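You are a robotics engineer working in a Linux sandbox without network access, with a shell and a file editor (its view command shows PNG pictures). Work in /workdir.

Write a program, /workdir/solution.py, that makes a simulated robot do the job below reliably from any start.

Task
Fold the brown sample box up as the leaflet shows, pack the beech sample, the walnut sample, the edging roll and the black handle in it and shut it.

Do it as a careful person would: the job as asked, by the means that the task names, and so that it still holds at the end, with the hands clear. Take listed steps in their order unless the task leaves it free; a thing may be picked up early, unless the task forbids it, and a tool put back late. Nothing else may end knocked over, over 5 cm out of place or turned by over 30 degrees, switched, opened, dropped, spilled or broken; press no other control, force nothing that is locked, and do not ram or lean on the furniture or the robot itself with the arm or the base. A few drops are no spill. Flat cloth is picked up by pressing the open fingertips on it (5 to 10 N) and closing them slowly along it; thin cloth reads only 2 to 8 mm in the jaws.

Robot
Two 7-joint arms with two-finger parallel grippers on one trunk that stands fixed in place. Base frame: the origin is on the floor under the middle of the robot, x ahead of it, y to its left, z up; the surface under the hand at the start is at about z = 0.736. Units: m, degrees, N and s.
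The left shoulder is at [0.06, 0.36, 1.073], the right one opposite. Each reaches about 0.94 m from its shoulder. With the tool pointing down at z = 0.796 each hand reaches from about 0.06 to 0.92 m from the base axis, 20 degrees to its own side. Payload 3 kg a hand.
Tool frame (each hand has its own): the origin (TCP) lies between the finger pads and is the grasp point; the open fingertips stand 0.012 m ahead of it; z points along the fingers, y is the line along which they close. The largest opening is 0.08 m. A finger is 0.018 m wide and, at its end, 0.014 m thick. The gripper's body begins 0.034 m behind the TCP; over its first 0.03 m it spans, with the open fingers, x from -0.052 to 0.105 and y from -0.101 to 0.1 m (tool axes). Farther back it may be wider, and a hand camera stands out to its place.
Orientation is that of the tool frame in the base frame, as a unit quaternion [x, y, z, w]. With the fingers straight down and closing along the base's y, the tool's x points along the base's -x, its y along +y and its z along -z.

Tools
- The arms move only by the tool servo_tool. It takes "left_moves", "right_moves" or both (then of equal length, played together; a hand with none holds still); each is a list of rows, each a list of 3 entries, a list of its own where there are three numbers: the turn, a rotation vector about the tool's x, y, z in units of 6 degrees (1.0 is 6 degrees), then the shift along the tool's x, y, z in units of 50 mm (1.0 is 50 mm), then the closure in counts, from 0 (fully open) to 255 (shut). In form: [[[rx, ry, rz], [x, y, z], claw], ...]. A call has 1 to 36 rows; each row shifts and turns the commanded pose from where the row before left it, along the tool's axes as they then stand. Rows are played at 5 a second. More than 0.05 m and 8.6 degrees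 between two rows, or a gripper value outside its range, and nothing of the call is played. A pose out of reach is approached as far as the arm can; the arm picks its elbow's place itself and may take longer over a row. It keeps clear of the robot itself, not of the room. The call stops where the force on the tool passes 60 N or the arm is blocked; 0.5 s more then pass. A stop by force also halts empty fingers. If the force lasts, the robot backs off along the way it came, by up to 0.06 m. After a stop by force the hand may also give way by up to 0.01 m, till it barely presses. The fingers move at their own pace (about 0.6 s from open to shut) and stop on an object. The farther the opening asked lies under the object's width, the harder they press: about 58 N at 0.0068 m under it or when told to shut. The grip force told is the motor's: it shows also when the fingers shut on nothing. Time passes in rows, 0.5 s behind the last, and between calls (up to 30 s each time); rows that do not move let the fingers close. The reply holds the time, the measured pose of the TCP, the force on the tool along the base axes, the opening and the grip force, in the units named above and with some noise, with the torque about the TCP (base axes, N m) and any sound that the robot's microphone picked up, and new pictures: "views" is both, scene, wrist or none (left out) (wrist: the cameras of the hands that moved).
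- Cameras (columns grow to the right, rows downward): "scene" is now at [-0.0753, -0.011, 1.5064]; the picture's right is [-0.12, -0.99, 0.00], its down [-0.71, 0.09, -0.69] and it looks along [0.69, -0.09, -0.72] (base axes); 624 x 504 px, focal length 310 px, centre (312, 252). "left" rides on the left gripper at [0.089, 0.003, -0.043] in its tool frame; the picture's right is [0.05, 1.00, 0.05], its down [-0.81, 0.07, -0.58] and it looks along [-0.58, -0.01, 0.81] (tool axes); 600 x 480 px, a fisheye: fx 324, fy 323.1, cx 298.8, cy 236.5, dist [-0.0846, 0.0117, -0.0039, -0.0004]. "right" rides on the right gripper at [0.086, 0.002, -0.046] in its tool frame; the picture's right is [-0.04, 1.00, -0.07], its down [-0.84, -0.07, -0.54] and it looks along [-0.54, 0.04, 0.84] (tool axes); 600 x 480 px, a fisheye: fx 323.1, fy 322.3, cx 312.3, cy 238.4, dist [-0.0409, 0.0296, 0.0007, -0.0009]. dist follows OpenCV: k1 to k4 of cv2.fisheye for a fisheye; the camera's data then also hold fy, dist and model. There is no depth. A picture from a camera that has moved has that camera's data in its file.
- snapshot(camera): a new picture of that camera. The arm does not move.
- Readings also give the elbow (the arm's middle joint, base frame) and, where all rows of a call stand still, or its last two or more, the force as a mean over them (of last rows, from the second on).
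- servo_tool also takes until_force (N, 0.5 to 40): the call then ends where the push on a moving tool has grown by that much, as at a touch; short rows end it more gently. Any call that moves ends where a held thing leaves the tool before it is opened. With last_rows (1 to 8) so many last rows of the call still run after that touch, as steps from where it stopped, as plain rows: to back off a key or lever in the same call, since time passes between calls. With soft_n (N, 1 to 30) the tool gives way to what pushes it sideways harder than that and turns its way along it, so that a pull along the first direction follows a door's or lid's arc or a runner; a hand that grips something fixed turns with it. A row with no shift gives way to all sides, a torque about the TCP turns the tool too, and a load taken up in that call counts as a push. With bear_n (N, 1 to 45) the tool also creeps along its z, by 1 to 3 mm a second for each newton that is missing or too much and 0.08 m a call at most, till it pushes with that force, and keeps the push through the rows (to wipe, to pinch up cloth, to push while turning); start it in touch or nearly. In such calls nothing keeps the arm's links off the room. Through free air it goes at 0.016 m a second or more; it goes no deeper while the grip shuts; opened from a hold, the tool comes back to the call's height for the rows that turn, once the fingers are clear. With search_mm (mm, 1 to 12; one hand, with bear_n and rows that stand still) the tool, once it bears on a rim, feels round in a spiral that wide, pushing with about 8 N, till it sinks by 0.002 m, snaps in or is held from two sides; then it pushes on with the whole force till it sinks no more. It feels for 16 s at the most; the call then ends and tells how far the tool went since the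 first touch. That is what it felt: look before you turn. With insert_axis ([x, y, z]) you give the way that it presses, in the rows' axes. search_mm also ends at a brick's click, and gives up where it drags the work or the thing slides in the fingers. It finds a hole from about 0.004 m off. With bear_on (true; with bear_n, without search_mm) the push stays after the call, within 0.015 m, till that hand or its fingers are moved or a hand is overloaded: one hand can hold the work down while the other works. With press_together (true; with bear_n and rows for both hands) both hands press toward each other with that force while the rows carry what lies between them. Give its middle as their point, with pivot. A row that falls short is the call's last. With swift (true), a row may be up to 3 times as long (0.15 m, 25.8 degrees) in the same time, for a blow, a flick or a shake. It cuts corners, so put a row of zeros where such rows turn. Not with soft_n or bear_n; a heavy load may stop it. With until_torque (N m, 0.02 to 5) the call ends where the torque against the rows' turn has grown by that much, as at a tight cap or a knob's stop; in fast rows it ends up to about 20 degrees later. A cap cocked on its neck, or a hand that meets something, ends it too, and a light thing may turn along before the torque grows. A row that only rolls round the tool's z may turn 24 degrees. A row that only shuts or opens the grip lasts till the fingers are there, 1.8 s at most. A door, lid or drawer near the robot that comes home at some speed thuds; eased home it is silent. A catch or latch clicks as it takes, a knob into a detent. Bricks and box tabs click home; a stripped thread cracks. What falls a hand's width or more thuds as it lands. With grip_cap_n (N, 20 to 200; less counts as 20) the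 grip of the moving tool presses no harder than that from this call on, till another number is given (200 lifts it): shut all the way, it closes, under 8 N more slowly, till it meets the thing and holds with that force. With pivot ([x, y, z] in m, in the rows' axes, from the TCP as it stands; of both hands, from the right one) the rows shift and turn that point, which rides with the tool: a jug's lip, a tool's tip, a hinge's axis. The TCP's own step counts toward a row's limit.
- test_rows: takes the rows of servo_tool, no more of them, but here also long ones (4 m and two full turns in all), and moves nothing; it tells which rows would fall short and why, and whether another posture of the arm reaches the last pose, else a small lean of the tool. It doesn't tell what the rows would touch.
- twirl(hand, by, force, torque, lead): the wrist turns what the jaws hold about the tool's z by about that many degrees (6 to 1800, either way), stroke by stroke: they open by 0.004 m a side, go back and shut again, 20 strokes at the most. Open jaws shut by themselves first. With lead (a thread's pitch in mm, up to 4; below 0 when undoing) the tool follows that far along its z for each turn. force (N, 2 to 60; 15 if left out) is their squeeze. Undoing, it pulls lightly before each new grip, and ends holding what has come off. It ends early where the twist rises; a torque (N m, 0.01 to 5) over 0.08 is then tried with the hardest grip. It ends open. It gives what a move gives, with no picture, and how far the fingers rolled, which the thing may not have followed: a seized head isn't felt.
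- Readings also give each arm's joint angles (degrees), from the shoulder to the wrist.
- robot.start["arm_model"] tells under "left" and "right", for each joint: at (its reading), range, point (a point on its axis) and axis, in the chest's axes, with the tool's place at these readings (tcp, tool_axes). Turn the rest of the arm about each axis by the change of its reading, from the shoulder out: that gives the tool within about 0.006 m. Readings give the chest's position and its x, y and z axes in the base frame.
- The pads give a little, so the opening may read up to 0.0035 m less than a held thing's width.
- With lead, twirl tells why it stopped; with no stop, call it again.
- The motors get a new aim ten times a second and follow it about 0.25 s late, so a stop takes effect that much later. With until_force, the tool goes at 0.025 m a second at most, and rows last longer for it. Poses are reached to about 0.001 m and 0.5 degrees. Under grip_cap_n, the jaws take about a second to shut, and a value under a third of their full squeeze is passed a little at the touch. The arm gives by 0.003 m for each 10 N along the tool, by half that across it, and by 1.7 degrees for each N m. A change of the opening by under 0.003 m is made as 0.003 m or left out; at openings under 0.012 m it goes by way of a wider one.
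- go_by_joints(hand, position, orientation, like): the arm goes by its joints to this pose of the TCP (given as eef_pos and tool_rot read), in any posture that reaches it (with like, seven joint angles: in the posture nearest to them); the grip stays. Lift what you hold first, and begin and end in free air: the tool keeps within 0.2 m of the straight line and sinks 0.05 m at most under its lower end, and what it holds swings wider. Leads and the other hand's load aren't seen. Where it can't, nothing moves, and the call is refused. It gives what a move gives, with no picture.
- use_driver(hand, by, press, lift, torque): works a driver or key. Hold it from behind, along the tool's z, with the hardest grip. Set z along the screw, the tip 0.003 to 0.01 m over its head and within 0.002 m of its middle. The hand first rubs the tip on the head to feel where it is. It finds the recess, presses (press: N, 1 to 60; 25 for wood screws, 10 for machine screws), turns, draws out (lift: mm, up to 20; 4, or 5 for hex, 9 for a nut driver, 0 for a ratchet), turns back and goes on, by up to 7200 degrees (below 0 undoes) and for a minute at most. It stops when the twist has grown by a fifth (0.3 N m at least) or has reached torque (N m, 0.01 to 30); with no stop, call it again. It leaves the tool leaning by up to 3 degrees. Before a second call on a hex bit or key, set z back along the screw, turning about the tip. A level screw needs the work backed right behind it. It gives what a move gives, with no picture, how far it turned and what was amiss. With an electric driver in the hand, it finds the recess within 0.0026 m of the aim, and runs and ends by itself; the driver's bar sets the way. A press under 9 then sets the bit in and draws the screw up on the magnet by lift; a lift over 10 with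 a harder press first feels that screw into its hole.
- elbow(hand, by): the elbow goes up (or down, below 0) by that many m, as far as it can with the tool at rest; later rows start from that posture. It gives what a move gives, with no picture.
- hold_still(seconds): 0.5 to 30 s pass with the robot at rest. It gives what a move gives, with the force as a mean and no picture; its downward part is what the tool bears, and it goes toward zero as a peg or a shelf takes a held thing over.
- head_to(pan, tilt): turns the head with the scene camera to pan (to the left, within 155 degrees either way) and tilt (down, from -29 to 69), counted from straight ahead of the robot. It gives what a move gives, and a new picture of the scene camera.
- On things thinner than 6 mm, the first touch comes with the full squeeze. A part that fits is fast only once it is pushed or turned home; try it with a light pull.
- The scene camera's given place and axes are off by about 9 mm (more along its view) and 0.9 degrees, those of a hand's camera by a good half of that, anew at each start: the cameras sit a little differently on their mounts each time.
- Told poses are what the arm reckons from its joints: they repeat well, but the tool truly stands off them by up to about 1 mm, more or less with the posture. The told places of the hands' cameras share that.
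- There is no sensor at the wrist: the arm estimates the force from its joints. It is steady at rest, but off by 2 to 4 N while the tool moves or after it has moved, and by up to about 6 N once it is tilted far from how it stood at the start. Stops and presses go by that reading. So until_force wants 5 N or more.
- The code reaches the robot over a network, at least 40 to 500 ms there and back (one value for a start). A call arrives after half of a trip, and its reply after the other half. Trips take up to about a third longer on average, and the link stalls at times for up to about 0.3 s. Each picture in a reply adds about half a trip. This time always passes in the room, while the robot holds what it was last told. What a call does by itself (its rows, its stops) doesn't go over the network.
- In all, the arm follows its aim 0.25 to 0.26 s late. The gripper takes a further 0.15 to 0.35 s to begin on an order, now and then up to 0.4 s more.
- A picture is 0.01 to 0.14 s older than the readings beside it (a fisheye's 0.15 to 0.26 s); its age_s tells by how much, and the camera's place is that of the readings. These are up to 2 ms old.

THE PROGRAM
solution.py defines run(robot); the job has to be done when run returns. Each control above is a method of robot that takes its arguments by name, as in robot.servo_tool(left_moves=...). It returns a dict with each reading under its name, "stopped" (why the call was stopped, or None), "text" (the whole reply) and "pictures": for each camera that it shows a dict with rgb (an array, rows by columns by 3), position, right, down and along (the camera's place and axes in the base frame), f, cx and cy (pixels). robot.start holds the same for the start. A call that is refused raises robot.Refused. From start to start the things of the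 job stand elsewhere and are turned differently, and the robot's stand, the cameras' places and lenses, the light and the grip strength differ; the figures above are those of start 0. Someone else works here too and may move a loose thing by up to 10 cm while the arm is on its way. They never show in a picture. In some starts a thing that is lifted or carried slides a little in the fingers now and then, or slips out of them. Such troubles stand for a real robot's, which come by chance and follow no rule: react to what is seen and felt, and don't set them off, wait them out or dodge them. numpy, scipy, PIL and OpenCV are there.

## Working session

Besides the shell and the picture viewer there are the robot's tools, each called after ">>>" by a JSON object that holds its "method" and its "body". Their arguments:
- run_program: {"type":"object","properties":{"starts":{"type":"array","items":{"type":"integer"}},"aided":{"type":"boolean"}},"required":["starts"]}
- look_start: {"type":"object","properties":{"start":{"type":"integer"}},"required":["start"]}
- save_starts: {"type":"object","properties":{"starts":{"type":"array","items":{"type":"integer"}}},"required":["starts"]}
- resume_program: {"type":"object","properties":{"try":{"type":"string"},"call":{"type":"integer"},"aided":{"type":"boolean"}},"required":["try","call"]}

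Start 0 reads:
time_s: 0.0
left_eef_pos: [0.5836, 0.1083, 1.0026]
left_tool_rot: [0.002, 1.0, 0.001, 0.002]
left_force: [0.0, 0.0, 0.0]
left_wrist_torque: [0.0, 0.0, 0.0]
left_finger_gap: 0.0801
left_finger_force: 0.0
left_joint angles: [20.3, 9.7, 5.6, 116.7, -1.3, 53.5, 26.4]
left_elbow: [0.1828, 0.306, 1.3708]
right_eef_pos: [0.5654, -0.3529, 1.0149]
right_tool_rot: [0.0, 1.0, 0.0, 0.0]
right_force: [0.0, 0.0, 0.0]
right_wrist_torque: [0.0, 0.0, 0.0]
right_finger_gap: 0.0801
right_finger_force: 0.0
right_joint angles: [0.8, -3.3, 0.0, 131.3, 0.0, 51.9, 0.8]
right_elbow: [0.1239, -0.3591, 1.393]
chest position: [0.0001, 0.0001, 1.0732]
chest axes: [[1.0, 0.0002, 0.0], [-0.0002, 1.0, 0.0], [0.0, 0.0, 1.0]]
head pan, tilt: [-7.0, 46.0]
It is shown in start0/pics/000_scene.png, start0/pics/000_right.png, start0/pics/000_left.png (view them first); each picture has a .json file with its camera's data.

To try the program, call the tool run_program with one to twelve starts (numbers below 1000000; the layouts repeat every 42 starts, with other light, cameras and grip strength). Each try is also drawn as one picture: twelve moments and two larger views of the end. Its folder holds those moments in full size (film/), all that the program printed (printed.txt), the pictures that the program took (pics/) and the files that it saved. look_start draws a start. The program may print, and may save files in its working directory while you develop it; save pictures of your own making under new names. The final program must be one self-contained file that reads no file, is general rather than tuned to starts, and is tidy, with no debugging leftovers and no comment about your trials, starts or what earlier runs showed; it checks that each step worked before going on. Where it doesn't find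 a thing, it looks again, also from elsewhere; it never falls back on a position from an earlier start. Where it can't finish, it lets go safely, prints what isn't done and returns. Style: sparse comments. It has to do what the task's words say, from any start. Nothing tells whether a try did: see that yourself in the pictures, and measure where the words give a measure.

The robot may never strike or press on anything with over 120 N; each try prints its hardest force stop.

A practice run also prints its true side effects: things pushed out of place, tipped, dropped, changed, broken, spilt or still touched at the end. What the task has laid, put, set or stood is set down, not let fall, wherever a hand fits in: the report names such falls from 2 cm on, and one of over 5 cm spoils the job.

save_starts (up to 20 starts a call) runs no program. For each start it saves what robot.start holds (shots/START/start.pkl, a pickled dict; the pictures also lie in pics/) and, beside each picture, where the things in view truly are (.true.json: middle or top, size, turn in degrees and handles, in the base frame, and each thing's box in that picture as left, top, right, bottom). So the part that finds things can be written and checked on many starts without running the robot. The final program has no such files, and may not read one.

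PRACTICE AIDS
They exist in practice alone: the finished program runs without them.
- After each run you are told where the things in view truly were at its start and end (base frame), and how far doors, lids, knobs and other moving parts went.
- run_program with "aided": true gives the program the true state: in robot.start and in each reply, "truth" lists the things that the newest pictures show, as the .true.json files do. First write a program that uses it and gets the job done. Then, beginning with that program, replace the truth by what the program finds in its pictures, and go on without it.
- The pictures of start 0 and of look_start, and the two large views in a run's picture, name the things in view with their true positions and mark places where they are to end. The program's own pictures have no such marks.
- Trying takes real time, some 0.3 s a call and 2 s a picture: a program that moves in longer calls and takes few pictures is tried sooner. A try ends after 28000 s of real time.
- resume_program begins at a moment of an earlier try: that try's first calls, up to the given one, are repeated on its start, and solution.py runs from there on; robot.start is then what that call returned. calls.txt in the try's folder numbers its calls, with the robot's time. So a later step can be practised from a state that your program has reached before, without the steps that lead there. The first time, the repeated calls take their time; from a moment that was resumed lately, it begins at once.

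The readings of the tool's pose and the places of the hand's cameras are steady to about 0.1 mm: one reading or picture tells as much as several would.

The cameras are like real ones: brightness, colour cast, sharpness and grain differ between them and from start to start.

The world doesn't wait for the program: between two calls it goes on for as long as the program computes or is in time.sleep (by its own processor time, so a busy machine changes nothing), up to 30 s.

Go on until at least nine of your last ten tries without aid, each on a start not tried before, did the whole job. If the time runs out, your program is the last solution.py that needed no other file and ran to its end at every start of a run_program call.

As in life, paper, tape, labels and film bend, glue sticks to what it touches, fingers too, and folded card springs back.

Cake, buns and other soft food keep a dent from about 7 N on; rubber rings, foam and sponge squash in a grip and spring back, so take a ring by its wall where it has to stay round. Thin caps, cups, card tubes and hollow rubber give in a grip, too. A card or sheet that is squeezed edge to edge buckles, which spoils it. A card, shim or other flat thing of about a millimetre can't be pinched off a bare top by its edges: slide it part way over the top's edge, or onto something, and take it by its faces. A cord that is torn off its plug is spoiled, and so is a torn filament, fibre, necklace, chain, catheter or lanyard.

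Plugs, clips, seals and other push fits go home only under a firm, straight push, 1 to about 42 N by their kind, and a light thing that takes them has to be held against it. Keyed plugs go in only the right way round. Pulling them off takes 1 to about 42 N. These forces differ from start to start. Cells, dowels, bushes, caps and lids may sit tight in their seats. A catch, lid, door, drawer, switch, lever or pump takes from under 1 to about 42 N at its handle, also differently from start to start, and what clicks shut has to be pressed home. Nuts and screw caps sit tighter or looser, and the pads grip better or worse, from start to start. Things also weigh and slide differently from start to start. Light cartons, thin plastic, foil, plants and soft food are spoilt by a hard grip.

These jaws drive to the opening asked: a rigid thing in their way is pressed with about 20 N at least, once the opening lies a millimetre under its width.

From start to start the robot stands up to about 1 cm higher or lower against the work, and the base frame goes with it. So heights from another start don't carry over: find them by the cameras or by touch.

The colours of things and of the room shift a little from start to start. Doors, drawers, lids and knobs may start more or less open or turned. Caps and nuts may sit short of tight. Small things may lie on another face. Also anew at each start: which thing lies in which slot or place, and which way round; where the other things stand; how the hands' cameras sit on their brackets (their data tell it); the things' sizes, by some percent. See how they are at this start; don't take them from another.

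```bash
cd /workdir; ls -laR . | head -50; cat start0/pics/*.json; nproc; free -g; python3 -V; python3 -c "import cv2, scipy, numpy; print(cv2.__version__, scipy.__version__, numpy.__version__)"
```

```text
.:
total 16
drwxr-xr-x  4 agent agent 4096 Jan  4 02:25 .
drwxr-xr-x 22 root  root  4096 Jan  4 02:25 ..
drwxr-xr-x  2 agent agent 4096 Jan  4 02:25 pics
drwxr-xr-x  3 agent agent 4096 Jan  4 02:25 start0

./pics:
total 8
drwxr-xr-x 2 agent agent 4096 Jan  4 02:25 .
drwxr-xr-x 4 agent agent 4096 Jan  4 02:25 ..

./start0:
total 12
drwxr-xr-x 3 agent agent 4096 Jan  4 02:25 .
drwxr-xr-x 4 agent agent 4096 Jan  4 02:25 ..
drwxr-xr-x 2 agent agent 4096 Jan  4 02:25 pics

./start0/pics:
total 1272
drwxr-xr-x 2 agent agent   4096 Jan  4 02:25 .
drwxr-xr-x 3 agent agent   4096 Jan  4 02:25 ..
-rw-r--r-- 1 agent agent    278 Jan  1  1970 000_left.json
-rw-r--r-- 1 agent agent 412942 Jan  1  1970 000_left.png
-rw-r--r-- 1 agent agent    276 Jan  1  1970 000_right.json
-rw-r--r-- 1 agent agent 415375 Jan  1  1970 000_right.png
-rw-r--r-- 1 agent agent    199 Jan  1  1970 000_scene.json
-rw-r--r-- 1 agent agent 446576 Jan  1  1970 000_scene.png
{"position": [0.4944, 0.1115, 1.0459], "right": [-0.0422, 0.9979, -0.0493], "down": [0.8095, 0.0631, 0.5837], "along": [0.5856, -0.0152, -0.8105], "f": 324.0, "cx": 298.8, "cy": 236.5, "fy": 323.1, "dist": [-0.0846, 0.0117, -0.0039, -0.0004], "model": "fisheye", "age_s": 0.228}{"position": [0.4796, -0.3501, 1.0612], "right": [0.0377, 0.9969, 0.0698], "down": [0.8396, -0.0695, 0.5387], "along": [0.5419, 0.0383, -0.8396], "f": 323.1, "cx": 312.3, "cy": 238.4, "fy": 322.3, "dist": [-0.0409, 0.0296, 0.0007, -0.0009], "model": "fisheye", "age_s": 0.225}{"position": [-0.0753, -0.011, 1.5064], "right": [-0.1222, -0.9925, 0.0], "down": [-0.7137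, 0.0879, -0.6949], "along": [0.6897, -0.085, -0.7191], "f": 309.5, "cx": 312.0, "cy": 252.0, "age_s": 0.099}2
               total        used        free      shared  buff/cache   available
Mem:               3           0           3           0           0           3
Swap:              0           0           0
Python 3.13.15
4.12.0 1.16.1 2.3.5
```

View /workdir/start0/pics/000_scene.png

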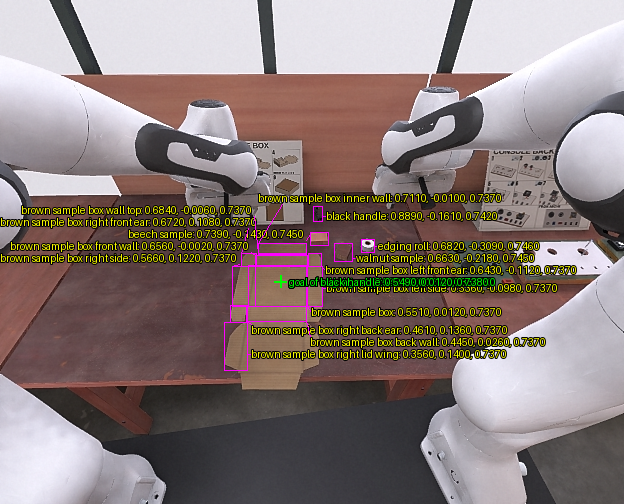

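View /workdir/start0/pics/000_right.png

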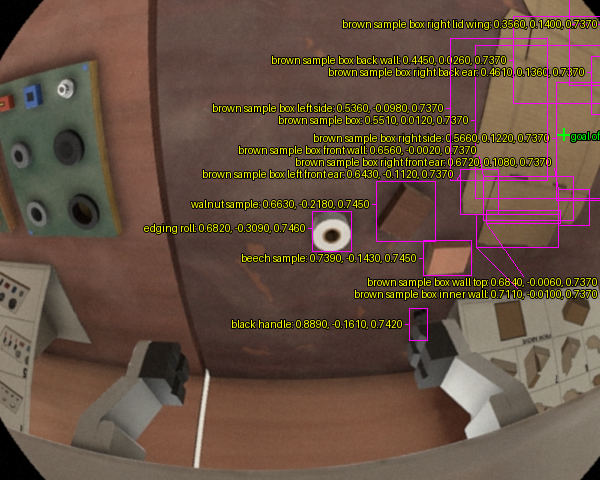

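View /workdir/start0/pics/000_left.png

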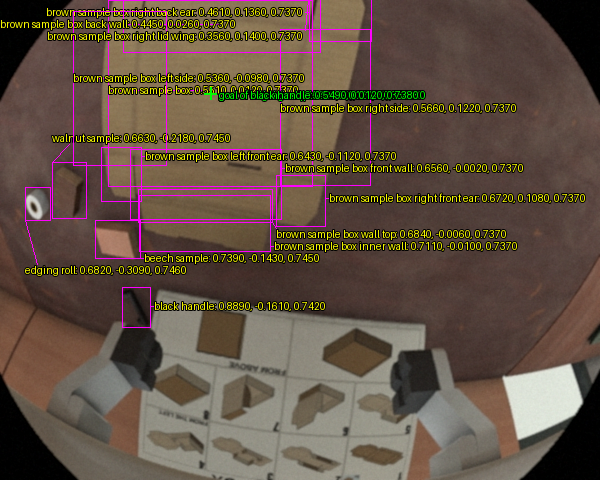

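>>> {"method": "save_starts", "body": {"starts": [0,1,2,3,4,5,6,7,8,9,10,11,12,13,14,15,16,17,18,19]}}

```text
shots/0: start.pkl, pics/000_scene.true.json, pics/000_right.true.json, pics/000_left.true.json
shots/1: start.pkl, pics/000_scene.true.json, pics/000_right.true.json, pics/000_left.true.json
shots/2: start.pkl, pics/000_scene.true.json, pics/000_right.true.json, pics/000_left.true.json
shots/3: start.pkl, pics/000_scene.true.json, pics/000_right.true.json, pics/000_left.true.json
shots/4: start.pkl, pics/000_scene.true.json, pics/000_right.true.json, pics/000_left.true.json
shots/5: start.pkl, pics/000_scene.true.json, pics/000_right.true.json, pics/000_left.true.json
shots/6: start.pkl, pics/000_scene.true.json, pics/000_right.true.json, pics/000_left.true.json
shots/7: start.pkl, pics/000_scene.true.json, pics/000_right.true.json, pics/000_left.true.json
shots/8: start.pkl, pics/000_scene.true.json, pics/000_right.true.json, pics/000_left.true.json
shots/9: start.pkl, pics/000_scene.true.json, pics/000_right.true.json, pics/000_left.true.json
shots/10: start.pkl, pics/000_scene.true.json, pics/000_right.true.json, pics/000_left.true.json
shots/11: start.pkl, pics/000_scene.true.json, pics/000_right.true.json, pics/000_left.true.json
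shots/12: start.pkl, pics/000_scene.true.json, pics/000_right.true.json, pics/000_left.true.json
shots/13: start.pkl, pics/000_scene.true.json, pics/000_right.true.json, pics/000_left.true.json
shots/14: start.pkl, pics/000_scene.true.json, pics/000_right.true.json, pics/000_left.true.json
shots/15: start.pkl, pics/000_scene.true.json, pics/000_right.true.json, pics/000_left.true.json
shots/16: start.pkl, pics/000_scene.true.json, pics/000_right.true.json, pics/000_left.true.json
shots/17: start.pkl, pics/000_scene.true.json, pics/000_right.true.json, pics/000_left.true.json
shots/18: start.pkl, pics/000_scene.true.json, pics/000_right.true.json, pics/000_left.true.json
shots/19: start.pkl, pics/000_scene.true.json, pics/000_right.true.json, pics/000_left.true.json
```

```bash
cd /workdir; ls -R shots/0; cat shots/0/pics/000_scene.true.json; echo; cat shots/0/pics/000_left.true.json; echo; python3 -c "
import pickle
s=pickle.load(open('shots/0/start.pkl','rb'))
for k,v in s.items():
    if k=='pictures':
        for c,d in v.items(): print(c,{a:(b if a!='rgb' else b.shape) for a,b in d.items()})
    else: print(k,v)
"
```

```text
shots/0:
pics
start.pkl

shots/0/pics:
000_left.json
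000_left.png
000_left.true.json
000_right.json
000_right.png
000_right.true.json
000_scene.json
000_scene.png
000_scene.true.json
{"time_s": 0.0, "things": [{"name": "brown sample box", "centre": [0.551, 0.012, 0.737], "size": [0.173, 0.163, 0.003], "yaw": 82.0, "tilt": 0, "foot_top_z": [0.735, 0.738], "box": [248, 265, 307, 306]}, {"name": "beech sample", "centre": [0.739, -0.143, 0.745], "size": [0.045, 0.06, 0.019], "yaw": -3.0, "tilt": 0, "foot_top_z": [0.735, 0.754], "box": [310, 232, 328, 245]}, {"name": "brown sample box inside", "top": [0.549, 0.012, 0.738], "size": [0.146, 0.126], "yaw": 82.0}, {"name": "walnut sample", "centre": [0.663, -0.218, 0.745], "size": [0.045, 0.06, 0.019], "yaw": 61.0, "tilt": 0, "foot_top_z": [0.735, 0.754], "box": [334, 243, 352, 261]}, {"name": "edging roll", "centre": [0.682, -0.309, 0.746], "size": [0.044, 0.044, 0.021], "yaw": -154.0, "tilt": 0, "foot_top_z": [0.735, 0.756], "box": [361, 239, 374, 252]}, {"name": "black handle", "centre": [0.889, -0.161, 0.742], "size": [0.013, 0.086, 0.02], "yaw": 94.0, "tilt": 90, "foot_top_z": [0.735, 0.748], "box": [313, 206, 322, 221]}, {"name": "brown sample box right side", "centre": [0.566, 0.122, 0.737], "moves": "turns", "axis": [0.99, -0.13, 0.0], "pivot": [0.562, 0.098, 0.737], "now": 0.0, "shut_open": [90.0, 0.0], "box": [232, 266, 255, 306]}, {"name": "brown sample box right front ear", "centre": [0.672, 0.108, 0.737], "handles": [[0.694, 0.1, 0.737]], "moves": "turns", "axis": [-0.13, -0.99, 0.0], "pivot": [0.643, 0.112, 0.737], "now": -0.0, "shut_open": [90.0, 0.0], "box": [241, 253, 256, 266]}, {"name": "brown sample box right back ear", "centre": [0.461, 0.136, 0.737], "handles": [[0.439, 0.134, 0.737]], "moves": "turns", "axis": [0.13, 0.99, 0.0], "pivot": [0.488, 0.133, 0.737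], "now": 0.0, "shut_open": [90.0, 0.0], "box": [230, 305, 247, 322]}, {"name": "brown sample box front wall", "centre": [0.656, -0.002, 0.737], "moves": "turns", "axis": [-0.13, -0.99, 0.0], "pivot": [0.632, 0.001, 0.737], "now": -0.0, "shut_open": [90.0, 0.0], "box": [255, 255, 307, 266]}, {"name": "brown sample box wall top", "centre": [0.684, -0.006, 0.737], "moves": "turns", "axis": [-0.13, -0.99, 0.0], "pivot": [0.68, -0.005, 0.737], "now": -0.0, "shut_open": [90.0, 0.0], "box": [258, 253, 306, 255]}, {"name": "brown sample box back wall", "centre": [0.445, 0.026, 0.737], "moves": "turns", "axis": [0.13, 0.99, 0.0], "pivot": [0.47, 0.023, 0.737], "now": -0.0, "shut_open": [90.0, 0.0], "box": [246, 306, 306, 321]}, {"name": "brown sample box inner wall", "centre": [0.711, -0.01, 0.737], "handles": [[0.727, -0.012, 0.737]], "moves": "turns", "axis": [-0.13, -0.99, 0.0], "pivot": [0.687, -0.006, 0.737], "now": 0.0, "shut_open": [90.0, 0.0], "box": [258, 243, 306, 254]}, {"name": "brown sample box left side", "centre": [0.536, -0.098, 0.737], "moves": "turns", "axis": [-0.99, 0.13, 0.0], "pivot": [0.539, -0.074, 0.737], "now": 0.0, "shut_open": [90.0, 0.0], "box": [306, 266, 322, 306]}, {"name": "brown sample box left front ear", "centre": [0.643, -0.112, 0.737], "handles": [[0.666, -0.106, 0.737]], "moves": "turns", "axis": [-0.13, -0.99, 0.0], "pivot": [0.614, -0.109, 0.737], "now": -0.0, "shut_open": [90.0, 0.0], "box": [308, 253, 321, 266]}, {"name": "brown sample box right lid wing", "centre": [0.356, 0.14, 0.737], "handles": [[0.346, 0.155, 0.737]], "moves": "turns", "axis": [0.99, -0.13, 0.0], "pivot": [0.356, 0.121, 0.737], "now": 0.0, "shut_open": [90.0, 0.0], "box": [224, 322, 247, 370]}]}
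{"time_s": 0.0, "things": [{"name": "brown sample box", "centre": [0.551, 0.012, 0.737], "size": [0.173, 0.163, 0.003], "yaw": 82.0, "tilt": 0, "foot_top_z": [0.735, 0.738], "box": [108, 0, 312, 186]}, {"name": "beech sample", "centre": [0.739, -0.143, 0.745], "size": [0.045, 0.06, 0.019], "yaw": -3.0, "tilt": 0, "foot_top_z": [0.735, 0.754], "box": [95, 220, 140, 258]}, {"name": "brown sample box inside", "top": [0.549, 0.012, 0.738], "size": [0.146, 0.126], "yaw": 82.0}, {"name": "walnut sample", "centre": [0.663, -0.218, 0.745], "size": [0.045, 0.06, 0.019], "yaw": 61.0, "tilt": 0, "foot_top_z": [0.735, 0.754], "box": [52, 162, 86, 218]}, {"name": "edging roll", "centre": [0.682, -0.309, 0.746], "size": [0.044, 0.044, 0.021], "yaw": -154.0, "tilt": 0, "foot_top_z": [0.735, 0.756], "box": [25, 187, 50, 220]}, {"name": "black handle", "centre": [0.889, -0.161, 0.742], "size": [0.013, 0.086, 0.02], "yaw": 94.0, "tilt": 90, "foot_top_z": [0.735, 0.748], "box": [122, 287, 150, 327]}, {"name": "brown sample box right side", "centre": [0.566, 0.122, 0.737], "moves": "turns", "axis": [0.99, -0.13, 0.0], "pivot": [0.562, 0.098, 0.737], "now": 0.0, "shut_open": [90.0, 0.0], "box": [280, 29, 370, 185]}, {"name": "brown sample box right front ear", "centre": [0.672, 0.108, 0.737], "handles": [[0.694, 0.1, 0.737]], "moves": "turns", "axis": [-0.13, -0.99, 0.0], "pivot": [0.643, 0.112, 0.737], "now": -0.0, "shut_open": [90.0, 0.0], "box": [276, 175, 325, 226]}, {"name": "brown sample box right back ear", "centre": [0.461, 0.136, 0.737], "handles": [[0.439, 0.134, 0.737]], "moves": "turns", "axis": [0.13, 0.99, 0.0], "pivot": [0.488, 0.133, 0.737], "now": 0.0, "shut_open": [90.0, 0.0], "box": [309, -19, 371, 41]}, {"name": "brown sample box front wall", "centre": [0.656, -0.002, 0.737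], "moves": "turns", "axis": [-0.13, -0.99, 0.0], "pivot": [0.632, 0.001, 0.737], "now": -0.0, "shut_open": [90.0, 0.0], "box": [130, 149, 281, 219]}, {"name": "brown sample box wall top", "centre": [0.684, -0.006, 0.737], "moves": "turns", "axis": [-0.13, -0.99, 0.0], "pivot": [0.68, -0.005, 0.737], "now": -0.0, "shut_open": [90.0, 0.0], "box": [138, 189, 272, 222]}, {"name": "brown sample box back wall", "centre": [0.445, 0.026, 0.737], "moves": "turns", "axis": [0.13, 0.99, 0.0], "pivot": [0.47, 0.023, 0.737], "now": -0.0, "shut_open": [90.0, 0.0], "box": [123, -40, 320, 52]}, {"name": "brown sample box inner wall", "centre": [0.711, -0.01, 0.737], "handles": [[0.727, -0.012, 0.737]], "moves": "turns", "axis": [-0.13, -0.99, 0.0], "pivot": [0.687, -0.006, 0.737], "now": 0.0, "shut_open": [90.0, 0.0], "box": [139, 195, 270, 251]}, {"name": "brown sample box left side", "centre": [0.536, -0.098, 0.737], "moves": "turns", "axis": [-0.99, 0.13, 0.0], "pivot": [0.539, -0.074, 0.737], "now": 0.0, "shut_open": [90.0, 0.0], "box": [73, 11, 166, 165]}, {"name": "brown sample box left front ear", "centre": [0.643, -0.112, 0.737], "handles": [[0.666, -0.106, 0.737]], "moves": "turns", "axis": [-0.13, -0.99, 0.0], "pivot": [0.614, -0.109, 0.737], "now": -0.0, "shut_open": [90.0, 0.0], "box": [101, 147, 141, 201]}, {"name": "brown sample box right lid wing", "centre": [0.356, 0.14, 0.737], "handles": [[0.346, 0.155, 0.737]], "moves": "turns", "axis": [0.99, -0.13, 0.0], "pivot": [0.356, 0.121, 0.737], "now": 0.0, "shut_open": [90.0, 0.0], "box": [309, -94, 407, -11]}]}
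stopped None
text time_s: 0.0
left_eef_pos: [0.5836, 0.1083, 1.0026]
left_tool_rot: [0.002, 1.0, 0.001, 0.002]
left_force: [0.0, 0.0, 0.0]
left_wrist_torque: [0.0, 0.0, 0.0]
left_finger_gap: 0.0801
left_finger_force: 0.0
left_joint angles: [20.3, 9.7, 5.6, 116.7, -1.3, 53.5, 26.4]
left_elbow: [0.1828, 0.306, 1.3708]
right_eef_pos: [0.5654, -0.3529, 1.0149]
right_tool_rot: [0.0, 1.0, 0.0, 0.0]
right_force: [0.0, 0.0, 0.0]
right_wrist_torque: [0.0, 0.0, 0.0]
right_finger_gap: 0.0801
right_finger_force: 0.0
right_joint angles: [0.8, -3.3, 0.0, 131.3, 0.0, 51.9, 0.8]
right_elbow: [0.1239, -0.3591, 1.393]
chest position: [0.0001, 0.0001, 1.0732]
chest axes: [[1.0, 0.0002, 0.0], [-0.0002, 1.0, 0.0], [0.0, 0.0, 1.0]]
head pan, tilt: [-7.0, 46.0]
time_s 0.0
left_eef_pos [0.5836, 0.1083, 1.0026]
left_tool_rot [0.002, 1.0, 0.001, 0.002]
left_force [0.0, 0.0, 0.0]
left_wrist_torque [0.0, 0.0, 0.0]
left_finger_gap 0.0801
left_finger_force 0.0
left_joint angles [20.3, 9.7, 5.6, 116.7, -1.3, 53.5, 26.4]
left_elbow [0.1828, 0.306, 1.3708]
right_eef_pos [0.5654, -0.3529, 1.0149]
right_tool_rot [0.0, 1.0, 0.0, 0.0]
right_force [0.0, 0.0, 0.0]
right_wrist_torque [0.0, 0.0, 0.0]
right_finger_gap 0.0801
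right_finger_force 0.0
right_joint angles [0.8, -3.3, 0.0, 131.3, 0.0, 51.9, 0.8]
right_elbow [0.1239, -0.3591, 1.393]
chest position [0.0001, 0.0001, 1.0732]
chest axes [[1.0, 0.0002, 0.0], [-0.0002, 1.0, 0.0], [0.0, 0.0, 1.0]]
head pan, tilt [-7.0, 46.0]
scene {'position': array([-0.0753, -0.011 ,  1.5064]), 'right': array([-0.1222, -0.9925,  0.    ]), 'down': array([-0.7137,  0.0879, -0.6949]), 'along': array([ 0.6897, -0.085 , -0.7191]), 'f': 309.5, 'cx': 312.0, 'cy': 252.0, 'age_s': 0.099, 'rgb': (504, 624, 3)}
right {'position': array([ 0.4796, -0.3501,  1.0612]), 'right': array([0.0377, 0.9969, 0.0698]), 'down': array([ 0.8396, -0.0695,  0.5387]), 'along': array([ 0.5419,  0.0383, -0.8396]), 'f': 323.1, 'cx': 312.3, 'cy': 238.4, 'fy': 322.3, 'dist': array([-0.0409,  0.0296,  0.0007, -0.0009]), 'model': 'fisheye', 'age_s': 0.225, 'rgb': (480, 600, 3)}
left {'position': array([0.4944, 0.1115, 1.0459]), 'right': array([-0.0422,  0.9979, -0.0493]), 'down': array([0.8095, 0.0631, 0.5837]), 'along': array([ 0.5856, -0.0152, -0.8105]), 'f': 324.0, 'cx': 298.8, 'cy': 236.5, 'fy': 323.1, 'dist': array([-0.0846,  0.0117, -0.0039, -0.0004]), 'model': 'fisheye', 'age_s': 0.228, 'rgb': (480, 600, 3)}
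arm_model {'left': {'at': [20.35, 9.7, 5.56, 116.71, -1.34, 53.49, 26.38], 'range': [[-164.0, 164.0], [-99.0, 99.0], [-164.0, 164.0], [6.0, 174.0], [-164.0, 164.0], [-33.0, 179.0], [-209.0, 119.0]], 'point': [[0.06, 0.36, 0.0], [0.06, 0.36, 0.0], [0.1099, 0.3415, 0.3115], [0.183, 0.3059, 0.2976], [0.5043, 0.1475, 0.1364], [0.5043, 0.1475, 0.1364], [0.5833, 0.1082, 0.0296]], 'axis': [[0.0, 0.0, -1.0], [0.3477, 0.9376, 0.0], [-0.158, 0.0586, -0.9857], [0.4355, 0.9, -0.0163], [-0.7206, 0.3595, 0.5928], [0.448, 0.894, 0.0025], [-0.0034, -0.0011, 1.0]], 'slides': [False, False, False, False, False, False, False], 'tcp': [0.5837, 0.1083, -0.0704], 'tool_axes': [[-1.0, 0.0041, -0.0034], [0.0041, 1.0, 0.0011], [0.0034, 0.0011, -1.0]]}, 'right': {'at': [0.76, -3.32, 0.0, 131.33, 0.03, 51.95, 0.75], 'range': [[-164.0, 164.0], [-99.0, 99.0], [-164.0, 164.0], [6.0, 174.0], [-164.0, 164.0], [-33.0, 179.0], [-209.0, 119.0]], 'point': [[0.06, -0.36, 0.0], [0.06, -0.36, 0.0], [0.0417, -0.3602, 0.3155], [0.1241, -0.3592, 0.3202], [0.4774, -0.3545, 0.1488], [0.4774, -0.3545, 0.1488], [0.5655, -0.3533, 0.0418]], 'axis': [[0.0, 0.0, 1.0], [-0.0133, 0.9999, 0.0], [-0.0579, -0.0008, 0.9983], [-0.0132, 0.9999, 0.0], [0.7878, 0.0104, -0.6158], [-0.0129, 0.9999, 0.0005], [0.0007, 0.0005, -1.0]], 'slides': [False, False, False, False, False, False, False], 'tcp': [0.5655, -0.3532, -0.0582], 'tool_axes': [[-1.0, 0.0003, -0.0007], [0.0003, 1.0, 0.0005], [0.0007, 0.0005, -1.0]]}}
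```

```bash
cd /workdir; mkdir -p dev; python3 -c "
from PIL import Image
im=Image.open('shots/0/pics/000_scene.png').crop((180,120,420,400)).resize((960,1120),Image.LANCZOS); im.save('dev/a.png')
im=Image.open('shots/0/pics/000_left.png').rotate(180).crop((150,0,480,200)).resize((1320,800),Image.LANCZOS); im.save('dev/b.png')
W=Image.new('RGB',(4*400,3*330))
for i in range(12):
    W.paste(Image.open(f'shots/{i}/pics/000_scene.png').crop((110,100,510,430)),((i%4)*400,(i//4)*330))
W.save('dev/c.png')
import json,glob
for i in range(20):
    T={}
    for f in glob.glob(f'shots/{i}/pics/*.true.json'):
        for t in json.load(open(f))['things']: T[t['name']]=t
    print(i,[ (n[:6],t['centre'],t['size'],t['yaw'],t['tilt']) for n,t in T.items() if 'size' in t and 'centre' in t])
"
```

```text
0 [('brown ', [0.551, 0.012, 0.737], [0.173, 0.163, 0.003], 82.0, 0), ('beech ', [0.739, -0.143, 0.745], [0.045, 0.06, 0.019], -3.0, 0), ('walnut', [0.663, -0.218, 0.745], [0.045, 0.06, 0.019], 61.0, 0), ('edging', [0.682, -0.309, 0.746], [0.044, 0.044, 0.021], -154.0, 0), ('black ', [0.889, -0.161, 0.742], [0.013, 0.086, 0.02], 94.0, 90)]
1 [('brown ', [0.561, 0.126, 0.74], [0.173, 0.163, 0.003], 78.0, 0), ('beech ', [0.806, 0.046, 0.748], [0.048, 0.063, 0.019], 2.0, 0), ('walnut', [0.561, -0.17, 0.748], [0.048, 0.063, 0.019], 31.0, 0), ('edging', [0.692, -0.074, 0.749], [0.05, 0.05, 0.02], -14.0, 0), ('black ', [0.825, -0.092, 0.744], [0.012, 0.078, 0.02], -87.0, 90), ('large ', [0.624, -0.51, 0.756], [0.044, 0.044, 0.017], -89.0, 0), ('large ', [0.709, -0.509, 0.753], [0.048, 0.048, 0.019], -89.0, 0), ('aerial', [0.554, -0.499, 0.757], [0.022, 0.022, 0.027], -89.0, 0)]
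2 [('brown ', [0.607, 0.265, 0.737], [0.173, 0.163, 0.003], 20.0, 0), ('beech ', [0.786, -0.261, 0.744], [0.045, 0.06, 0.018], -108.0, 0), ('walnut', [0.629, 0.001, 0.744], [0.045, 0.06, 0.018], 92.0, 0), ('edging', [0.824, 0.033, 0.744], [0.047, 0.047, 0.018], -38.0, 0), ('black ', [0.606, -0.103, 0.741], [0.012, 0.08, 0.019], 167.0, 90)]
3 [('brown ', [0.546, 0.1, 0.745], [0.173, 0.163, 0.003], -14.0, 0), ('beech ', [0.645, -0.274, 0.754], [0.043, 0.057, 0.019], 6.0, 0), ('walnut', [0.691, -0.333, 0.754], [0.043, 0.057, 0.019], -50.0, 0), ('edging', [0.67, -0.15, 0.753], [0.045, 0.045, 0.018], -92.0, 0), ('black ', [0.822, -0.26, 0.75], [0.011, 0.075, 0.021], -165.0, 90)]
4 [('brown ', [0.558, 0.116, 0.736], [0.173, 0.163, 0.003], 1.0, 0), ('beech ', [0.639, -0.237, 0.744], [0.048, 0.064, 0.018], 51.0, 0), ('walnut', [0.686, -0.139, 0.744], [0.048, 0.064, 0.018], 39.0, 0), ('edging', [0.759, -0.167, 0.744], [0.046, 0.046, 0.018], 74.0, 0), ('black ', [0.851, -0.031, 0.741], [0.011, 0.075, 0.019], -106.0, 90), ('large ', [0.615, -0.507, 0.753], [0.044, 0.044, 0.017], -87.0, 0), ('aerial', [0.544, -0.498, 0.754], [0.022, 0.022, 0.027], -87.0, 0), ('large ', [0.7, -0.502, 0.75], [0.048, 0.048, 0.019], -87.0, 0), ('leafle', [0.927, 0.231, 0.868], [0.42, 0.193, 0.265], -86.0, 0)]
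5 [('brown ', [0.589, 0.085, 0.745], [0.173, 0.163, 0.003], 146.0, 0), ('beech ', [0.687, -0.238, 0.753], [0.045, 0.06, 0.019], 99.0, 0), ('walnut', [0.804, -0.152, 0.753], [0.045, 0.06, 0.019], -75.0, 0), ('edging', [0.631, -0.322, 0.754], [0.045, 0.045, 0.02], -63.0, 0), ('black ', [0.743, -0.37, 0.75], [0.012, 0.083, 0.02], 132.0, 90), ('aerial', [0.522, -0.567, 0.762], [0.022, 0.022, 0.027], -95.0, 0), ('large ', [0.591, -0.585, 0.761], [0.044, 0.044, 0.017], -95.0, 0), ('large ', [0.675, -0.592, 0.758], [0.048, 0.048, 0.019], -95.0, 0)]
6 [('brown ', [0.676, 0.177, 0.738], [0.173, 0.163, 0.003], 33.0, 0), ('beech ', [0.817, -0.293, 0.745], [0.049, 0.065, 0.017], 107.0, 0), ('walnut', [0.562, -0.114, 0.745], [0.049, 0.065, 0.017], 150.0, 0), ('edging', [0.767, -0.17, 0.747], [0.048, 0.048, 0.02], 13.0, 0), ('black ', [0.481, -0.233, 0.743], [0.012, 0.081, 0.02], -88.0, 90)]
7 [('brown ', [0.569, 0.203, 0.751], [0.173, 0.163, 0.003], 99.0, 0), ('beech ', [0.769, -0.117, 0.759], [0.044, 0.058, 0.019], -88.0, 0), ('walnut', [0.618, -0.124, 0.759], [0.044, 0.058, 0.019], -23.0, 0), ('edging', [0.514, -0.207, 0.759], [0.05, 0.05, 0.019], 138.0, 0), ('black ', [0.734, -0.243, 0.756], [0.013, 0.084, 0.021], 36.0, 90)]
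8 [('brown ', [0.557, 0.146, 0.74], [0.173, 0.163, 0.003], -15.0, 0), ('beech ', [0.469, -0.07, 0.748], [0.048, 0.063, 0.019], -36.0, 0), ('walnut', [0.768, 0.04, 0.748], [0.048, 0.063, 0.019], 175.0, 0), ('edging', [0.647, -0.162, 0.748], [0.044, 0.044, 0.019], 7.0, 0), ('black ', [0.862, -0.009, 0.744], [0.012, 0.078, 0.022], 60.0, 90), ('large ', [0.654, -0.445, 0.753], [0.048, 0.048, 0.019], -91.0, 0), ('large ', [0.569, -0.444, 0.756], [0.044, 0.044, 0.017], -91.0, 0), ('aerial', [0.499, -0.431, 0.757], [0.022, 0.022, 0.027], -91.0, 0)]
9 [('brown ', [0.644, 0.31, 0.744], [0.173, 0.163, 0.003], 20.0, 0), ('beech ', [0.509, -0.046, 0.752], [0.044, 0.059, 0.019], -12.0, 0), ('walnut', [0.672, -0.044, 0.752], [0.044, 0.059, 0.019], -61.0, 0), ('edging', [0.493, 0.08, 0.751], [0.05, 0.05, 0.018], 45.0, 0), ('black ', [0.738, -0.126, 0.748], [0.012, 0.077, 0.021], -166.0, 90)]
10 [('brown ', [0.609, 0.009, 0.744], [0.173, 0.163, 0.003], -3.0, 0), ('beech ', [0.834, -0.131, 0.751], [0.045, 0.061, 0.018], 177.0, 0), ('walnut', [0.712, -0.248, 0.751], [0.045, 0.061, 0.018], 11.0, 0), ('edging', [0.826, -0.275, 0.752], [0.049, 0.049, 0.018], -170.0, 0), ('black ', [0.582, -0.337, 0.749], [0.013, 0.087, 0.021], 31.0, 90)]
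11 [('brown ', [0.554, 0.129, 0.743], [0.173, 0.163, 0.003], 43.0, 0), ('beech ', [0.719, -0.056, 0.751], [0.045, 0.06, 0.018], 120.0, 0), ('walnut', [0.72, -0.28, 0.751], [0.045, 0.06, 0.018], 1.0, 0), ('edging', [0.508, -0.219, 0.751], [0.05, 0.05, 0.018], -124.0, 0), ('black ', [0.536, -0.102, 0.748], [0.012, 0.081, 0.021], 155.0, 90)]
12 [('brown ', [0.607, 0.144, 0.739], [0.173, 0.163, 0.003], 42.0, 0), ('beech ', [0.77, -0.007, 0.747], [0.042, 0.057, 0.019], 13.0, 0), ('walnut', [0.608, -0.181, 0.747], [0.042, 0.057, 0.019], -31.0, 0), ('edging', [0.564, -0.061, 0.747], [0.047, 0.047, 0.02], 0.0, 0), ('black ', [0.77, -0.16, 0.743], [0.012, 0.08, 0.021], -38.0, 90), ('aerial', [0.55, -0.493, 0.756], [0.022, 0.022, 0.027], -91.0, 0)]
13 [('brown ', [0.668, 0.215, 0.741], [0.173, 0.163, 0.003], 109.0, 0), ('beech ', [0.732, -0.202, 0.748], [0.043, 0.057, 0.018], 134.0, 0), ('walnut', [0.73, -0.027, 0.748], [0.043, 0.057, 0.018], -4.0, 0), ('edging', [0.586, -0.207, 0.748], [0.05, 0.05, 0.018], 83.0, 0), ('black ', [0.559, -0.042, 0.745], [0.013, 0.083, 0.019], 88.0, 90), ('aerial', [0.57, -0.454, 0.758], [0.022, 0.022, 0.027], -88.0, 0), ('large ', [0.641, -0.464, 0.757], [0.044, 0.044, 0.017], -88.0, 0)]
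14 [('brown ', [0.605, 0.275, 0.741], [0.173, 0.163, 0.003], -17.0, 0), ('beech ', [0.696, -0.026, 0.748], [0.045, 0.06, 0.017], 70.0, 0), ('walnut', [0.761, -0.179, 0.748], [0.045, 0.06, 0.017], -12.0, 0), ('edging', [0.525, -0.026, 0.749], [0.047, 0.047, 0.02], -10.0, 0), ('black ', [0.844, 0.088, 0.745], [0.012, 0.077, 0.019], -67.0, 90)]
15 [('brown ', [0.558, 0.191, 0.742], [0.173, 0.163, 0.003], -29.0, 0), ('beech ', [0.653, -0.187, 0.749], [0.047, 0.063, 0.017], -7.0, 0), ('walnut', [0.643, -0.276, 0.749], [0.047, 0.063, 0.017], 162.0, 0), ('edging', [0.685, -0.089, 0.749], [0.049, 0.049, 0.018], -175.0, 0), ('black ', [0.718, -0.299, 0.746], [0.012, 0.082, 0.021], -28.0, 90), ('aerial', [0.454, -0.513, 0.759], [0.022, 0.022, 0.027], -96.0, 0), ('large ', [0.522, -0.532, 0.758], [0.044, 0.044, 0.017], -96.0, 0)]
16 [('brown ', [0.492, 0.123, 0.749], [0.173, 0.163, 0.003], 27.0, 0), ('beech ', [0.697, 0.025, 0.756], [0.046, 0.061, 0.019], 32.0, 0), ('walnut', [0.664, -0.277, 0.756], [0.046, 0.061, 0.019], -54.0, 0), ('edging', [0.606, -0.137, 0.757], [0.05, 0.05, 0.019], -47.0, 0), ('black ', [0.756, -0.198, 0.753], [0.013, 0.084, 0.02], 3.0, 90)]
17 [('brown ', [0.679, 0.168, 0.735], [0.173, 0.163, 0.003], -12.0, 0), ('beech ', [0.839, 0.009, 0.743], [0.044, 0.058, 0.019], 121.0, 0), ('walnut', [0.799, -0.207, 0.743], [0.044, 0.058, 0.019], 139.0, 0), ('edging', [0.731, -0.054, 0.744], [0.051, 0.051, 0.02], 22.0, 0), ('black ', [0.525, -0.099, 0.739], [0.011, 0.076, 0.021], -45.0, 90)]
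18 [('brown ', [0.539, 0.189, 0.748], [0.173, 0.163, 0.003], 13.0, 0), ('beech ', [0.819, -0.05, 0.755], [0.044, 0.059, 0.017], 68.0, 0), ('walnut', [0.728, 0.04, 0.755], [0.044, 0.059, 0.017], -133.0, 0), ('edging', [0.538, -0.088, 0.757], [0.045, 0.045, 0.02], -100.0, 0), ('black ', [0.679, -0.188, 0.752], [0.011, 0.076, 0.021], -79.0, 90)]
19 [('brown ', [0.599, 0.091, 0.749], [0.173, 0.163, 0.003], 109.0, 0), ('beech ', [0.752, -0.269, 0.757], [0.048, 0.065, 0.019], 11.0, 0), ('walnut', [0.795, -0.032, 0.757], [0.048, 0.065, 0.019], 20.0, 0), ('edging', [0.572, -0.17, 0.756], [0.052, 0.052, 0.018], -101.0, 0), ('black ', [0.736, -0.164, 0.753], [0.012, 0.079, 0.018], 45.0, 90), ('aerial', [0.546, -0.524, 0.766], [0.022, 0.022, 0.027], -93.0, 0)]
```

View /workdir/dev/a.png

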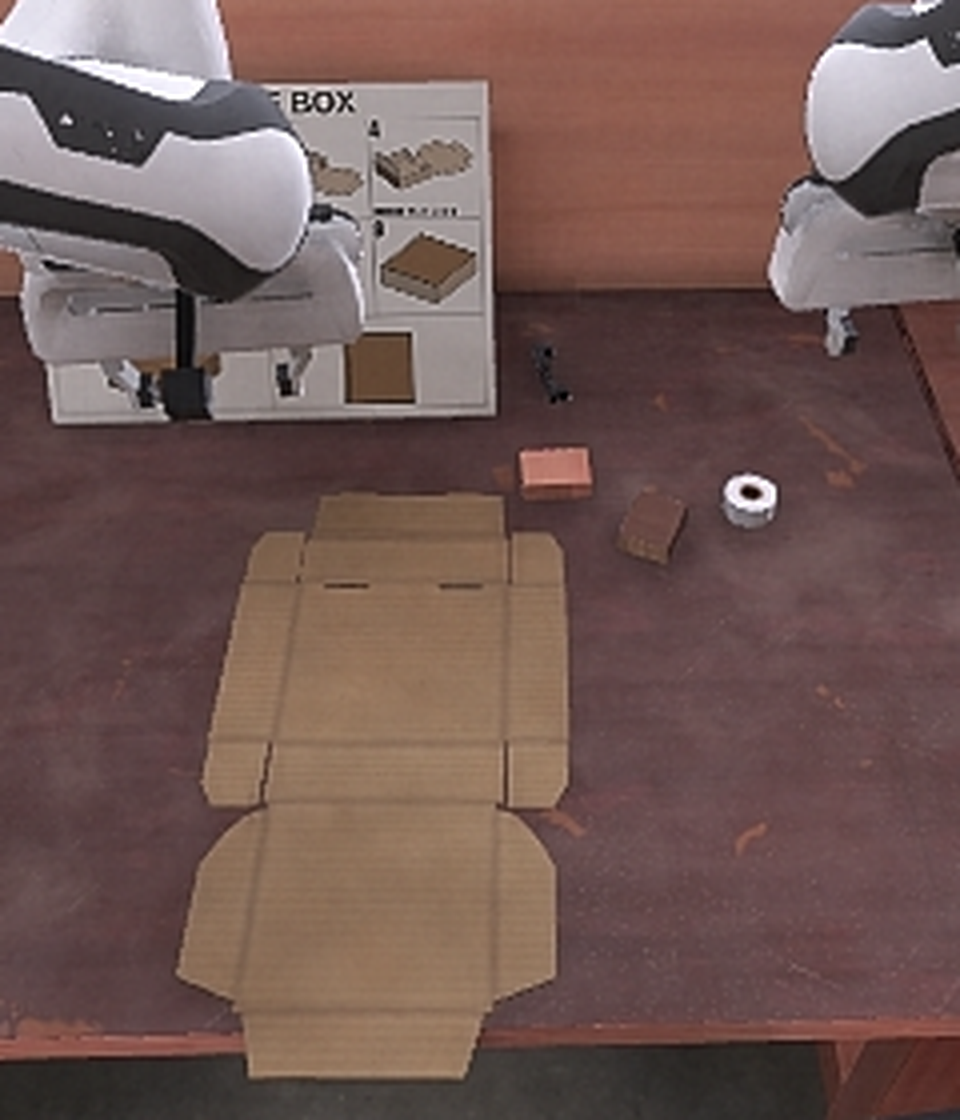

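View /workdir/dev/b.png

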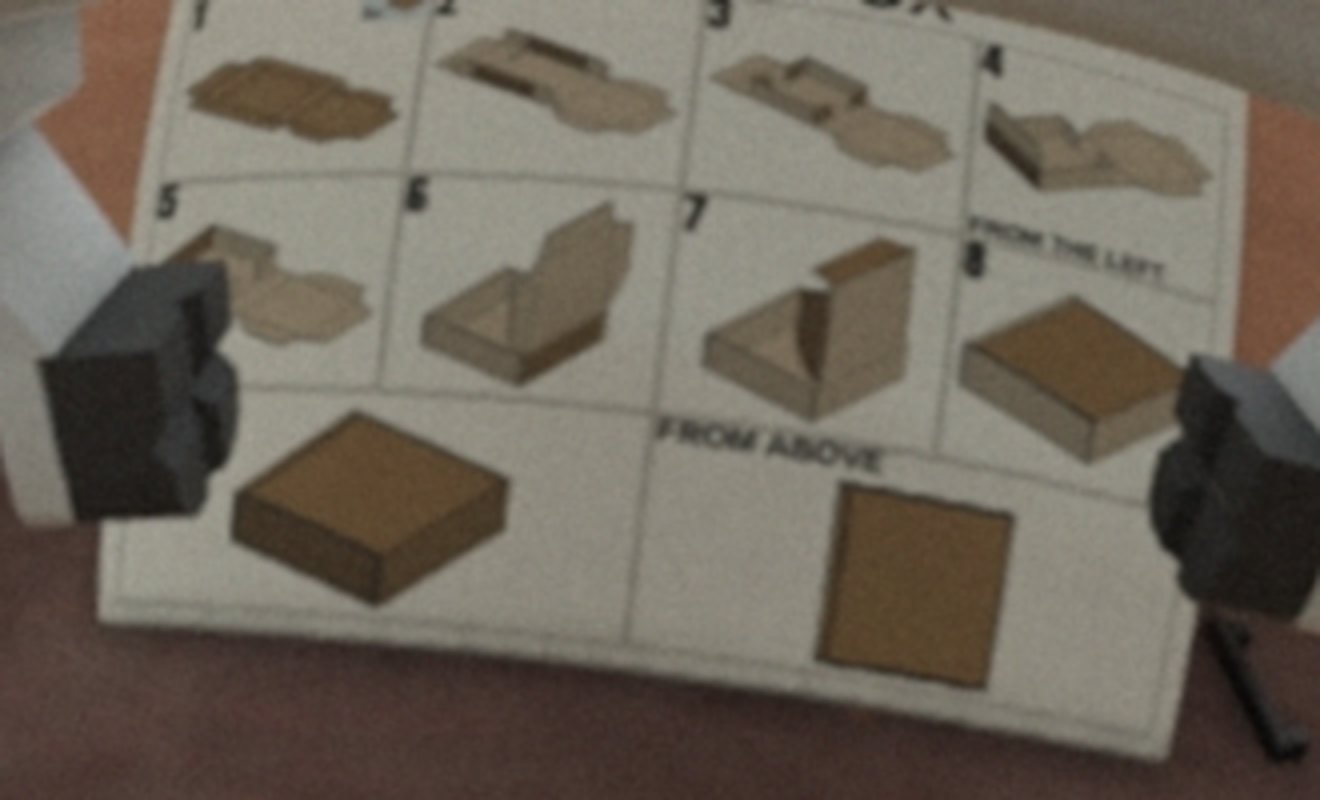

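View /workdir/dev/c.png

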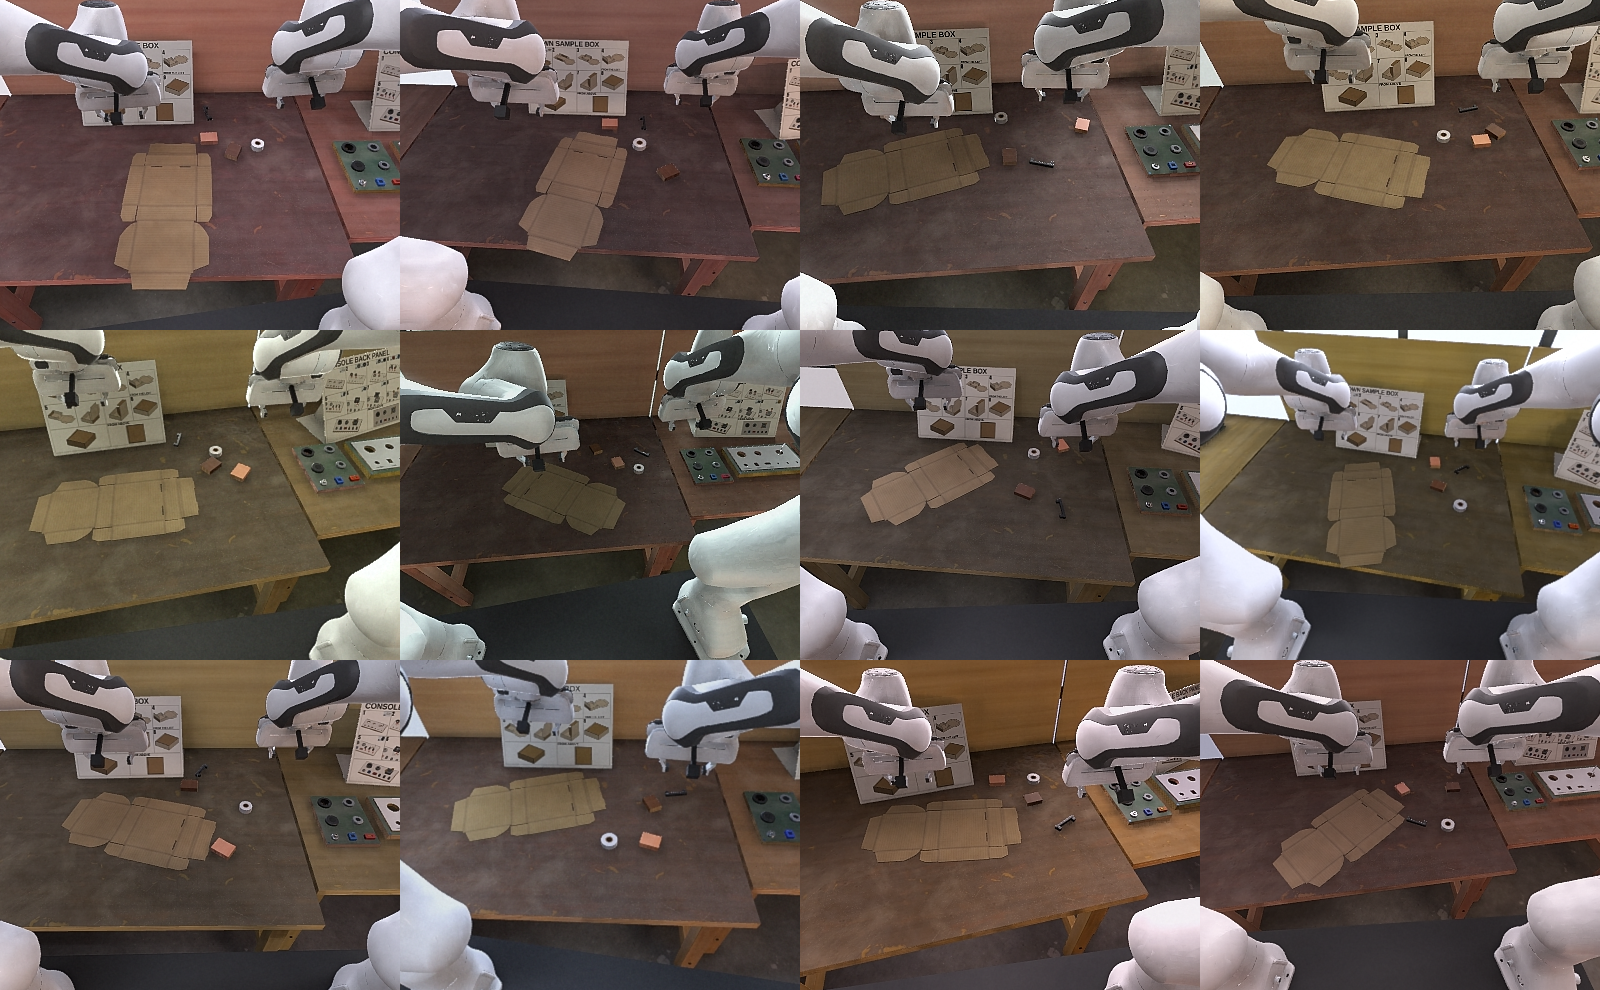

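>>> {"method": "save_starts", "body": {"starts": [20,21,22,23,24,25,26,27,28,29,30,31,32,33,34,35,36,37,38,39]}}

```text
shots/20: start.pkl, pics/000_scene.true.json, pics/000_right.true.json, pics/000_left.true.json
shots/21: start.pkl, pics/000_scene.true.json, pics/000_right.true.json, pics/000_left.true.json
shots/22: start.pkl, pics/000_scene.true.json, pics/000_right.true.json, pics/000_left.true.json
shots/23: start.pkl, pics/000_scene.true.json, pics/000_right.true.json, pics/000_left.true.json
shots/24: start.pkl, pics/000_scene.true.json, pics/000_right.true.json, pics/000_left.true.json
shots/25: start.pkl, pics/000_scene.true.json, pics/000_right.true.json, pics/000_left.true.json
shots/26: start.pkl, pics/000_scene.true.json, pics/000_right.true.json, pics/000_left.true.json
shots/27: start.pkl, pics/000_scene.true.json, pics/000_right.true.json, pics/000_left.true.json
shots/28: start.pkl, pics/000_scene.true.json, pics/000_right.true.json, pics/000_left.true.json
shots/29: start.pkl, pics/000_scene.true.json, pics/000_right.true.json, pics/000_left.true.json
shots/30: start.pkl, pics/000_scene.true.json, pics/000_right.true.json, pics/000_left.true.json
shots/31: start.pkl, pics/000_scene.true.json, pics/000_right.true.json, pics/000_left.true.json
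shots/32: start.pkl, pics/000_scene.true.json, pics/000_right.true.json, pics/000_left.true.json
shots/33: start.pkl, pics/000_scene.true.json, pics/000_right.true.json, pics/000_left.true.json
shots/34: start.pkl, pics/000_scene.true.json, pics/000_right.true.json, pics/000_left.true.json
shots/35: start.pkl, pics/000_scene.true.json, pics/000_right.true.json, pics/000_left.true.json
shots/36: start.pkl, pics/000_scene.true.json, pics/000_right.true.json, pics/000_left.true.json
shots/37: start.pkl, pics/000_scene.true.json, pics/000_right.true.json, pics/000_left.true.json
shots/38: start.pkl, pics/000_scene.true.json, pics/000_right.true.json, pics/000_left.true.json
shots/39: start.pkl, pics/000_scene.true.json, pics/000_right.true.json, pics/000_left.true.json
```

>>> {"method": "save_starts", "body": {"starts": [40,41,42,43,44,45,84,85]}}

```text
shots/40: start.pkl, pics/000_scene.true.json, pics/000_right.true.json, pics/000_left.true.json
shots/41: start.pkl, pics/000_scene.true.json, pics/000_right.true.json, pics/000_left.true.json
shots/42: start.pkl, pics/000_scene.true.json, pics/000_right.true.json, pics/000_left.true.json
shots/43: start.pkl, pics/000_scene.true.json, pics/000_right.true.json, pics/000_left.true.json
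shots/44: start.pkl, pics/000_scene.true.json, pics/000_right.true.json, pics/000_left.true.json
shots/45: start.pkl, pics/000_scene.true.json, pics/000_right.true.json, pics/000_left.true.json
shots/84: start.pkl, pics/000_scene.true.json, pics/000_right.true.json, pics/000_left.true.json
shots/85: start.pkl, pics/000_scene.true.json, pics/000_right.true.json, pics/000_left.true.json
```

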